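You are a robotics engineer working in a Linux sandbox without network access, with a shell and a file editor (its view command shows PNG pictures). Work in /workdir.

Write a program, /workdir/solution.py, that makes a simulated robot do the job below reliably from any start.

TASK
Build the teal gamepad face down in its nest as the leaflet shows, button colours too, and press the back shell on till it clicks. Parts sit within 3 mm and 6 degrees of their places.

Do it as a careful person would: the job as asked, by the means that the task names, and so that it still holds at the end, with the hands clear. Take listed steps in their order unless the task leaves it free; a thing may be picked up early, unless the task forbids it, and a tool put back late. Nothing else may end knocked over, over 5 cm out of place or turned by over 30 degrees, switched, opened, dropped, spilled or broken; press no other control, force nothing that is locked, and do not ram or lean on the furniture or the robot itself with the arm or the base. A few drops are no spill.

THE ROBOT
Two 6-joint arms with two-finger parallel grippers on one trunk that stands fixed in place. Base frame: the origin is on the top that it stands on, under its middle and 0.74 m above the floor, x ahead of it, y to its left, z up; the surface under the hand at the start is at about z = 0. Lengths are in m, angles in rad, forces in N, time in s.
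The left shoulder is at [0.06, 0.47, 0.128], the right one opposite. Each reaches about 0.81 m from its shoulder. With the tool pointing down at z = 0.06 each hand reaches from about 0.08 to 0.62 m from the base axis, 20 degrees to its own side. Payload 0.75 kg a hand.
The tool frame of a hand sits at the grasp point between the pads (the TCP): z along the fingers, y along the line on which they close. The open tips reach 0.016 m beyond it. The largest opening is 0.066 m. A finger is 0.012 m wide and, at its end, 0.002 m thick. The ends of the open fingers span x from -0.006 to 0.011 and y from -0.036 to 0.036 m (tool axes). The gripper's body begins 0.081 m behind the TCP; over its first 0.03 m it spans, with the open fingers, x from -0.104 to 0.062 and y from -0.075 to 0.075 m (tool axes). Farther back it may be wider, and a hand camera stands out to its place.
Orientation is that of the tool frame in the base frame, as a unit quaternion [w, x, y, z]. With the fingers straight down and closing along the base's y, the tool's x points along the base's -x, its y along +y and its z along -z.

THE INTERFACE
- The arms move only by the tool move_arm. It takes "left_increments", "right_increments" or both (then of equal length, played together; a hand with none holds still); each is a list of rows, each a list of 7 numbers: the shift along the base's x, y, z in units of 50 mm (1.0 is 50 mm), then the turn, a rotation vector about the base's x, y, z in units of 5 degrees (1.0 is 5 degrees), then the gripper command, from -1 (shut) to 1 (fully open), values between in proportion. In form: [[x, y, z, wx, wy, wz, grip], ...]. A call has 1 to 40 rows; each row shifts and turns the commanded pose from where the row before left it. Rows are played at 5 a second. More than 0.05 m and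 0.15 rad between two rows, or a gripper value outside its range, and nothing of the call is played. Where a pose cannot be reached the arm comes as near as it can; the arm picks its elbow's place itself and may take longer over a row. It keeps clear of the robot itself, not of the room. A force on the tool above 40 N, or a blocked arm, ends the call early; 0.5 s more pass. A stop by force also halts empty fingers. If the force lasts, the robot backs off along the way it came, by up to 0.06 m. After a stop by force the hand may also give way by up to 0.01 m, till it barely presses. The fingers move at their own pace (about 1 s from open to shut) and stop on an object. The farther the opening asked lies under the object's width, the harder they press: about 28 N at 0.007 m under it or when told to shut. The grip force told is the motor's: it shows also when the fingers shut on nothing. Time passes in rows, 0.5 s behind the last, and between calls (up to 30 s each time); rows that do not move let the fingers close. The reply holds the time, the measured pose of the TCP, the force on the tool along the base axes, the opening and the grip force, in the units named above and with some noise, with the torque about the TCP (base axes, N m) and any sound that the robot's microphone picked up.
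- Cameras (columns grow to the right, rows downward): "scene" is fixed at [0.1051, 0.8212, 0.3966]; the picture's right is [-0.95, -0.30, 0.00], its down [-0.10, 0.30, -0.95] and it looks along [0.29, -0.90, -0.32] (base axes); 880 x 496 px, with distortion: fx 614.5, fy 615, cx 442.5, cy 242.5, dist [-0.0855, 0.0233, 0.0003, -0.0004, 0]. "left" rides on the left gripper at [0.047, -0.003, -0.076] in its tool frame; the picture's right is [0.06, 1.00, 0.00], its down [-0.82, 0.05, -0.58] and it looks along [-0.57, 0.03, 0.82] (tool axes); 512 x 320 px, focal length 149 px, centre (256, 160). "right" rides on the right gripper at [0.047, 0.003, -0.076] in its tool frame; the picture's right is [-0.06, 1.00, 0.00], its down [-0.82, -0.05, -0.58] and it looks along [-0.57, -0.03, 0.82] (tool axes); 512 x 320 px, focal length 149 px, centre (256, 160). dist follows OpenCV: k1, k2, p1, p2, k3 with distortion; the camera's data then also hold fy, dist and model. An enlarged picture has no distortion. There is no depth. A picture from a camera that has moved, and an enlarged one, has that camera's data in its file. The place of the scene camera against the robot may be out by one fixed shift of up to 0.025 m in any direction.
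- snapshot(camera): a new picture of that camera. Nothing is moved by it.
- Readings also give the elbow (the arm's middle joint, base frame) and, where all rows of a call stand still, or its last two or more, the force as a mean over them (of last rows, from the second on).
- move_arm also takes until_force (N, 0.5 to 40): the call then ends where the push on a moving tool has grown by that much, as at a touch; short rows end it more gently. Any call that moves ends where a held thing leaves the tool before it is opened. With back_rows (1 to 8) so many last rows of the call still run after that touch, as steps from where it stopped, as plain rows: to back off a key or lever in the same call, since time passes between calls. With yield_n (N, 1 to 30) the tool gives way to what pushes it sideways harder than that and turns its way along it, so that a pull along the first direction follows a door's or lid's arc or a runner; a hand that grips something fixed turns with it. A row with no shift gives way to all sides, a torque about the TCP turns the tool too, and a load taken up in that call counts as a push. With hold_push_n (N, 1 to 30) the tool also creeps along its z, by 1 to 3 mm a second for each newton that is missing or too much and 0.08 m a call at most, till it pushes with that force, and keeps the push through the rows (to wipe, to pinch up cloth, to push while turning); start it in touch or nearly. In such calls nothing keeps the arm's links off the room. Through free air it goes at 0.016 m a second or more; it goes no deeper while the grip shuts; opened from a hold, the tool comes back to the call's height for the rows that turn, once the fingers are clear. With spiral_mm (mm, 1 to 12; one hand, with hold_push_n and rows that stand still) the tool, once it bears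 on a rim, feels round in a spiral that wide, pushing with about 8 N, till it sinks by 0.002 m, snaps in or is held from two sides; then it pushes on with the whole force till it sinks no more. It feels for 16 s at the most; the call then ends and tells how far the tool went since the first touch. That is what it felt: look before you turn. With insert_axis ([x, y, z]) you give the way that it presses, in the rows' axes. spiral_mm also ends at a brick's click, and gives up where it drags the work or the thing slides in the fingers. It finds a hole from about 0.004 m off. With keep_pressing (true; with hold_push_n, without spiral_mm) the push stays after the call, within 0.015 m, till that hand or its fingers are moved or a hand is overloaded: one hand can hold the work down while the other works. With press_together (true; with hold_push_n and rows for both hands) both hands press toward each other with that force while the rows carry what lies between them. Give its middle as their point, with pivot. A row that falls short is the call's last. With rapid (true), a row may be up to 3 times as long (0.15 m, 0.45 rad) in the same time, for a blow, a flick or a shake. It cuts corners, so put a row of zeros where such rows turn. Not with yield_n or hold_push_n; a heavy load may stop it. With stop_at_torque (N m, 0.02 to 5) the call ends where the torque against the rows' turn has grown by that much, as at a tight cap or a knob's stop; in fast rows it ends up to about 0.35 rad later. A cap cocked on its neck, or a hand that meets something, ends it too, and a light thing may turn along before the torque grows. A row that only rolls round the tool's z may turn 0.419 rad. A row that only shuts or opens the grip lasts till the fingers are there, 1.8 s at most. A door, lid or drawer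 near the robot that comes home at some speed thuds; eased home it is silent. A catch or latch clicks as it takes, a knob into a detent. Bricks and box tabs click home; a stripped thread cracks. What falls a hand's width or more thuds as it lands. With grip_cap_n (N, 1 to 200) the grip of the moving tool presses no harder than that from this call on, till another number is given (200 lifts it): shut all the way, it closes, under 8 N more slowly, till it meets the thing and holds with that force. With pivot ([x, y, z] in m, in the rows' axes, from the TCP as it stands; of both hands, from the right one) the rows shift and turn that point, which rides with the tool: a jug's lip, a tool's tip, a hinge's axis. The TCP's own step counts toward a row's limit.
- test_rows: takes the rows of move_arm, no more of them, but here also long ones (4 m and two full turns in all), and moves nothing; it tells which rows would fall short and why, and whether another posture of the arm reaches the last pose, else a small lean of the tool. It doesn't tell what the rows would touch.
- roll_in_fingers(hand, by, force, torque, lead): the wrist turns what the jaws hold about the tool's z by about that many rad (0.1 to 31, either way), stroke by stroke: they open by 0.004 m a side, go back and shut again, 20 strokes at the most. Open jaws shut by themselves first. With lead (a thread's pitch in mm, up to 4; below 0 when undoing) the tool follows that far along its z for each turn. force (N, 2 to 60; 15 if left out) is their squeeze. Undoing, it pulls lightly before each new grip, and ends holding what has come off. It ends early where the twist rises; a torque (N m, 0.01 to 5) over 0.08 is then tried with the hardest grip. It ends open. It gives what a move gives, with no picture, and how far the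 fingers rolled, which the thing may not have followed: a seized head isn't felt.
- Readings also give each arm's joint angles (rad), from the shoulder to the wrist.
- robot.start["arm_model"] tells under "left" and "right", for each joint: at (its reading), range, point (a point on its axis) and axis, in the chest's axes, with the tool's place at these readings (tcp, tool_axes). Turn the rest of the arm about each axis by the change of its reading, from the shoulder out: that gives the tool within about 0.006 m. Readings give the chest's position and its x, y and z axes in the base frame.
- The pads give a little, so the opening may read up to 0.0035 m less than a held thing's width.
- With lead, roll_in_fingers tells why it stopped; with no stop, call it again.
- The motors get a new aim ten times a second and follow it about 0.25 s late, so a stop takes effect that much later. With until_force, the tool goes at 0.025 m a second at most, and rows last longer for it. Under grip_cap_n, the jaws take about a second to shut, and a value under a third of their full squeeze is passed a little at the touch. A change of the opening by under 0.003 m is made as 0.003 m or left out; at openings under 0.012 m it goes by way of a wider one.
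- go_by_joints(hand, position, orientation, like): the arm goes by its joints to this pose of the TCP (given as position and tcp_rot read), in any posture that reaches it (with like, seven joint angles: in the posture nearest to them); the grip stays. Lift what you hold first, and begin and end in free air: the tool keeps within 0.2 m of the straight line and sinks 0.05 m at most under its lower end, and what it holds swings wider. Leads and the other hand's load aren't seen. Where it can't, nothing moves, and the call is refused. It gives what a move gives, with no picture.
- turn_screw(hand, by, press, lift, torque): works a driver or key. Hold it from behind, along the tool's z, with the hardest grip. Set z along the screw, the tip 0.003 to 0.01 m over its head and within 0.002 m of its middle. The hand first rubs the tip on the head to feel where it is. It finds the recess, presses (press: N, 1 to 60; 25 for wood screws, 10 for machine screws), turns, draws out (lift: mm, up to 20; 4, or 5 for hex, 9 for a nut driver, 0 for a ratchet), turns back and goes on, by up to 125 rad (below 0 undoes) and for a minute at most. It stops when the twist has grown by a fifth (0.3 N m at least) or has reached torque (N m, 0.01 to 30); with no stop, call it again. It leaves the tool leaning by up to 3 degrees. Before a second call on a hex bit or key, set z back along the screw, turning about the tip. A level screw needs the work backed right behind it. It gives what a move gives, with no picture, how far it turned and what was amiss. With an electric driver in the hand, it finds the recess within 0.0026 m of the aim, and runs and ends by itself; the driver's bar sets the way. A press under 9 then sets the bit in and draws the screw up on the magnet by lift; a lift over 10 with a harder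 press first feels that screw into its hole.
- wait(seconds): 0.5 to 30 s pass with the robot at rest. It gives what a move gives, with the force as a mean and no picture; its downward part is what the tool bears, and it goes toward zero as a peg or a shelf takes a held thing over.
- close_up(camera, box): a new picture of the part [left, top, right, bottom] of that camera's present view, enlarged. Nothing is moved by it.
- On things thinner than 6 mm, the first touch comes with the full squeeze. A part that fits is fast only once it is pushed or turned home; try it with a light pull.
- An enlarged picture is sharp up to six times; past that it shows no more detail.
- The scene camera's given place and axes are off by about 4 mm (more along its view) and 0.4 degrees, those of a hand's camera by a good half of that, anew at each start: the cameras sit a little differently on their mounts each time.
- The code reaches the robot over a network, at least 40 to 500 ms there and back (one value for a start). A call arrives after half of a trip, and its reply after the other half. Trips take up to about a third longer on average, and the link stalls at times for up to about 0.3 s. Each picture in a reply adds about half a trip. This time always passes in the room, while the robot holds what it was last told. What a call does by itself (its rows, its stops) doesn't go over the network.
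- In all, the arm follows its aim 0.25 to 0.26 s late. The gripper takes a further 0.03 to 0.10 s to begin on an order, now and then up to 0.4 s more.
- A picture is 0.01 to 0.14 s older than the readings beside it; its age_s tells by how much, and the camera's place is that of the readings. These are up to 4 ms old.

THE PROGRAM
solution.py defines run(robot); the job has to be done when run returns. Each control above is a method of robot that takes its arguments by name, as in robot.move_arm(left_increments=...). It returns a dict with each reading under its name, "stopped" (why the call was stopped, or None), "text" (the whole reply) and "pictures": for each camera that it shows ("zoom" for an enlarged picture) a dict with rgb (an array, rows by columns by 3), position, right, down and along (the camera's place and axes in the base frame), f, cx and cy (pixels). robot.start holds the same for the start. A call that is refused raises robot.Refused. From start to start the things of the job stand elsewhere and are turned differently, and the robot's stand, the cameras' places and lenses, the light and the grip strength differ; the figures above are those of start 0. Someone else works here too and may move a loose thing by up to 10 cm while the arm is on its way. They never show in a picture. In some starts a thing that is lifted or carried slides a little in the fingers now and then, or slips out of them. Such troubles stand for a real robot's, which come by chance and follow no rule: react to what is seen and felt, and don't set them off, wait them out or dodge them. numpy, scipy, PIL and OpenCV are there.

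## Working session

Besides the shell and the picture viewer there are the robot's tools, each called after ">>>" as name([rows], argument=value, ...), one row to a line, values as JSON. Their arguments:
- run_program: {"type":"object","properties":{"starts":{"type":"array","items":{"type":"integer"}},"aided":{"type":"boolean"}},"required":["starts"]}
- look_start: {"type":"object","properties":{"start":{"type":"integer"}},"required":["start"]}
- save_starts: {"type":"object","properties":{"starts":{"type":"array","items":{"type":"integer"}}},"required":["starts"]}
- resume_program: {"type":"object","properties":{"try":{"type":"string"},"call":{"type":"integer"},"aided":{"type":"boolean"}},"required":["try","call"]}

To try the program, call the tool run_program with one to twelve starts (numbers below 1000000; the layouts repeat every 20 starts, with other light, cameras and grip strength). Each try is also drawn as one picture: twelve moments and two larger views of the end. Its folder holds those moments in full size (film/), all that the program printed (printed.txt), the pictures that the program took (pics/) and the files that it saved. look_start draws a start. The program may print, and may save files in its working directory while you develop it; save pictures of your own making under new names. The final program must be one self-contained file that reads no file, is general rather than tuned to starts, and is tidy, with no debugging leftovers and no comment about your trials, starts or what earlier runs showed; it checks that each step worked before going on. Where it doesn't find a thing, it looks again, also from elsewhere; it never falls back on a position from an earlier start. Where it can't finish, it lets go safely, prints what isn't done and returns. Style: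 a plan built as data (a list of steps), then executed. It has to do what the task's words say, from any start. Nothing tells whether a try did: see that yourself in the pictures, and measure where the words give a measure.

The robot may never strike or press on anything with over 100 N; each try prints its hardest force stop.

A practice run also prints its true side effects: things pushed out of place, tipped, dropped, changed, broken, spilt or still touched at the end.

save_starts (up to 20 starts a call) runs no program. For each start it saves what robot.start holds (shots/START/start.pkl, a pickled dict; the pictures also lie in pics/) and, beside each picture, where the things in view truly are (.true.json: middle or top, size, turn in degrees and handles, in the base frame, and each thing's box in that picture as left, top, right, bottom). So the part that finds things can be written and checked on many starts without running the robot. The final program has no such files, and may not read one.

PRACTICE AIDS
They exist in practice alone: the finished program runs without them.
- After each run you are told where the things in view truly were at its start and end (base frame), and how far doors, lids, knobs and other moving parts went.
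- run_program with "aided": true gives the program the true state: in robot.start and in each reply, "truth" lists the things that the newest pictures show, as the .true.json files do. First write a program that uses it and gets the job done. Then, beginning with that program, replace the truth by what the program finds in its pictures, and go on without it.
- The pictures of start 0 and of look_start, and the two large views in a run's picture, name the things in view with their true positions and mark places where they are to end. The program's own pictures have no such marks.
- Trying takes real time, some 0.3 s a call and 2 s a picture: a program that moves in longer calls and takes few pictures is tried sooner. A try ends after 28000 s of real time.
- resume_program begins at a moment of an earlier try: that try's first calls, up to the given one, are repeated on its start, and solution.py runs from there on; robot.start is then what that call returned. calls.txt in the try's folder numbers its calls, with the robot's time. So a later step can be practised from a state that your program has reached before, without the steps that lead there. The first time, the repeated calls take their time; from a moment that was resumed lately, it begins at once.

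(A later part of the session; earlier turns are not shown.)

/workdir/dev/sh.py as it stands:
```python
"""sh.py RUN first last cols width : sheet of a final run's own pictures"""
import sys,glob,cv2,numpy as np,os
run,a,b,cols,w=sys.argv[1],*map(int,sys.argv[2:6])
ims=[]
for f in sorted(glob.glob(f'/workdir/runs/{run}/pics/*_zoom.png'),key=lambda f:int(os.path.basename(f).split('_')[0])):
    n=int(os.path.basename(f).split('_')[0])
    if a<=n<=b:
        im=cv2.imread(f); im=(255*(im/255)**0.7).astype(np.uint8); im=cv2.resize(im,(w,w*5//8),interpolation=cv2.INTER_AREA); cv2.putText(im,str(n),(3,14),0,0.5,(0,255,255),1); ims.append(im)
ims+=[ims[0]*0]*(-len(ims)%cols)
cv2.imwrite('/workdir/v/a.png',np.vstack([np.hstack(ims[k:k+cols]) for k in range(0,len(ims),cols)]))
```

View /workdir/v/a.png

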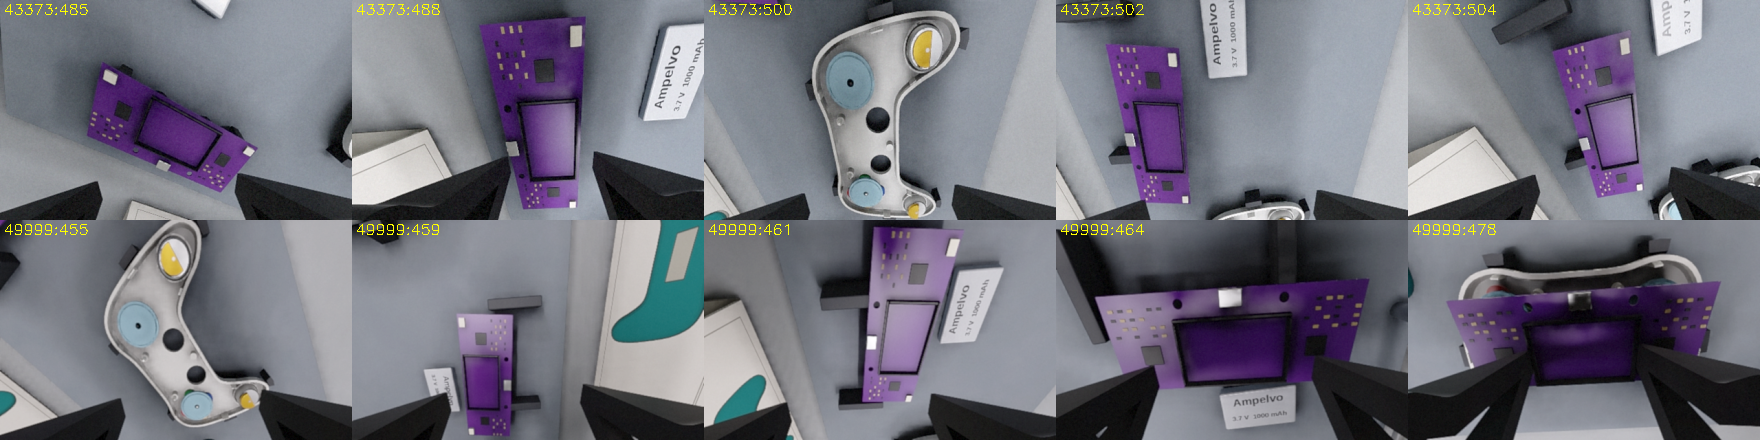

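View /workdir/v/b.png

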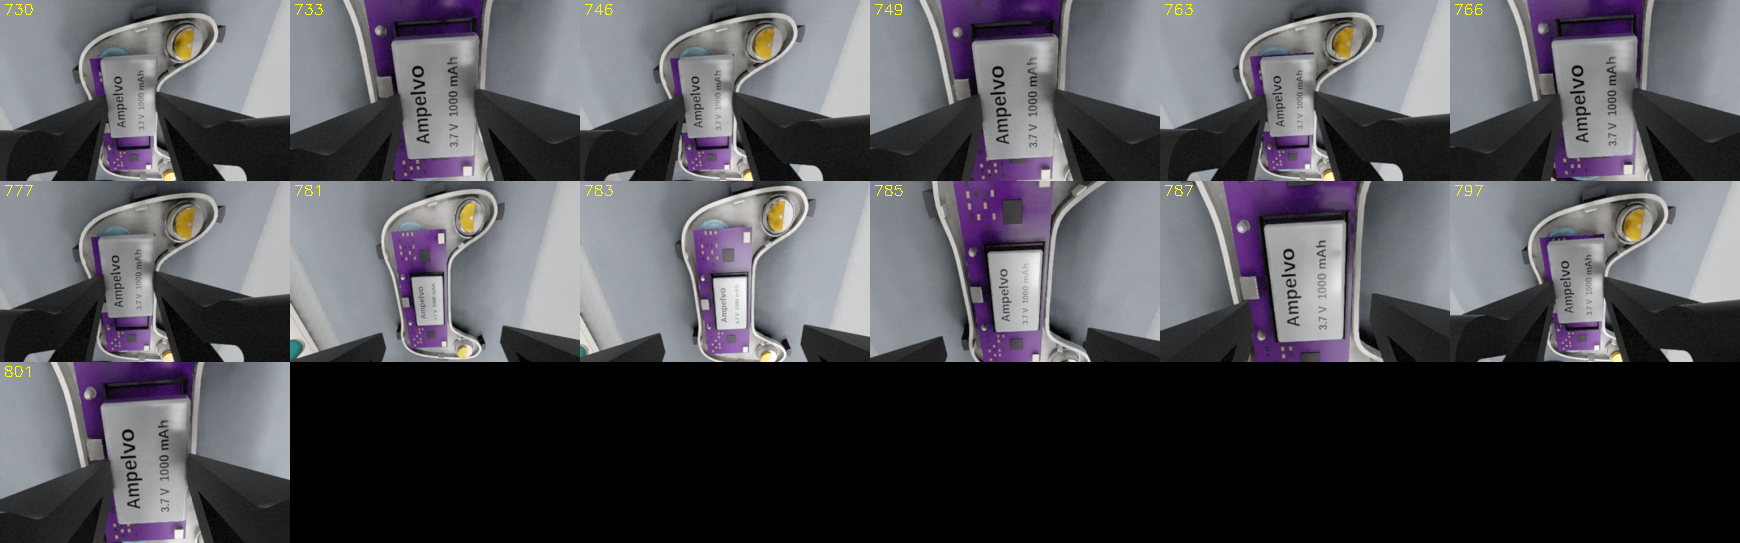

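```bash
cd /workdir/dev; python3 sh.py 047_start49999 405 457 6 290
```

```text
(no output)
```

View /workdir/v/a.png

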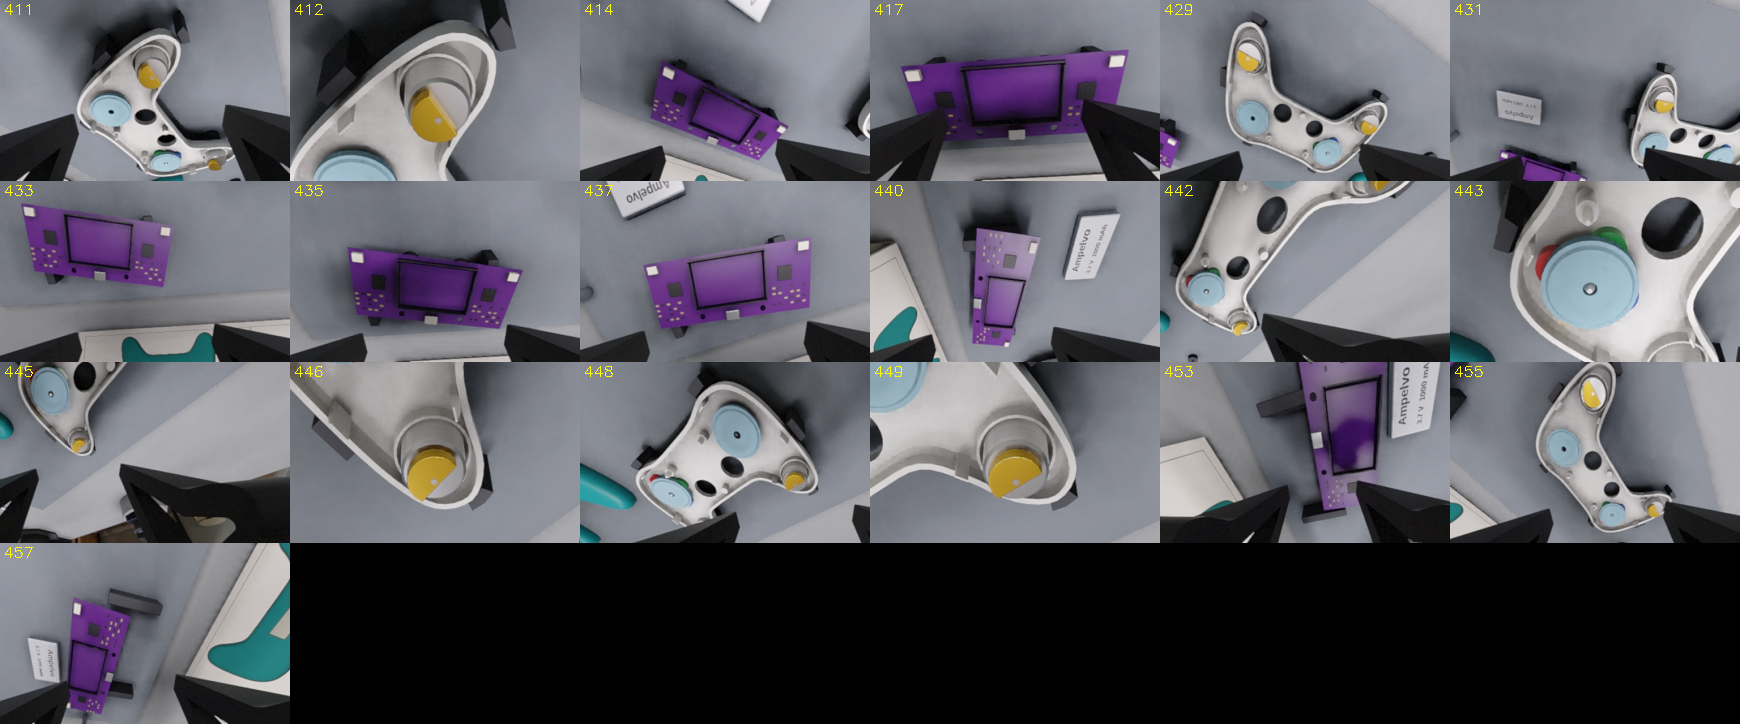

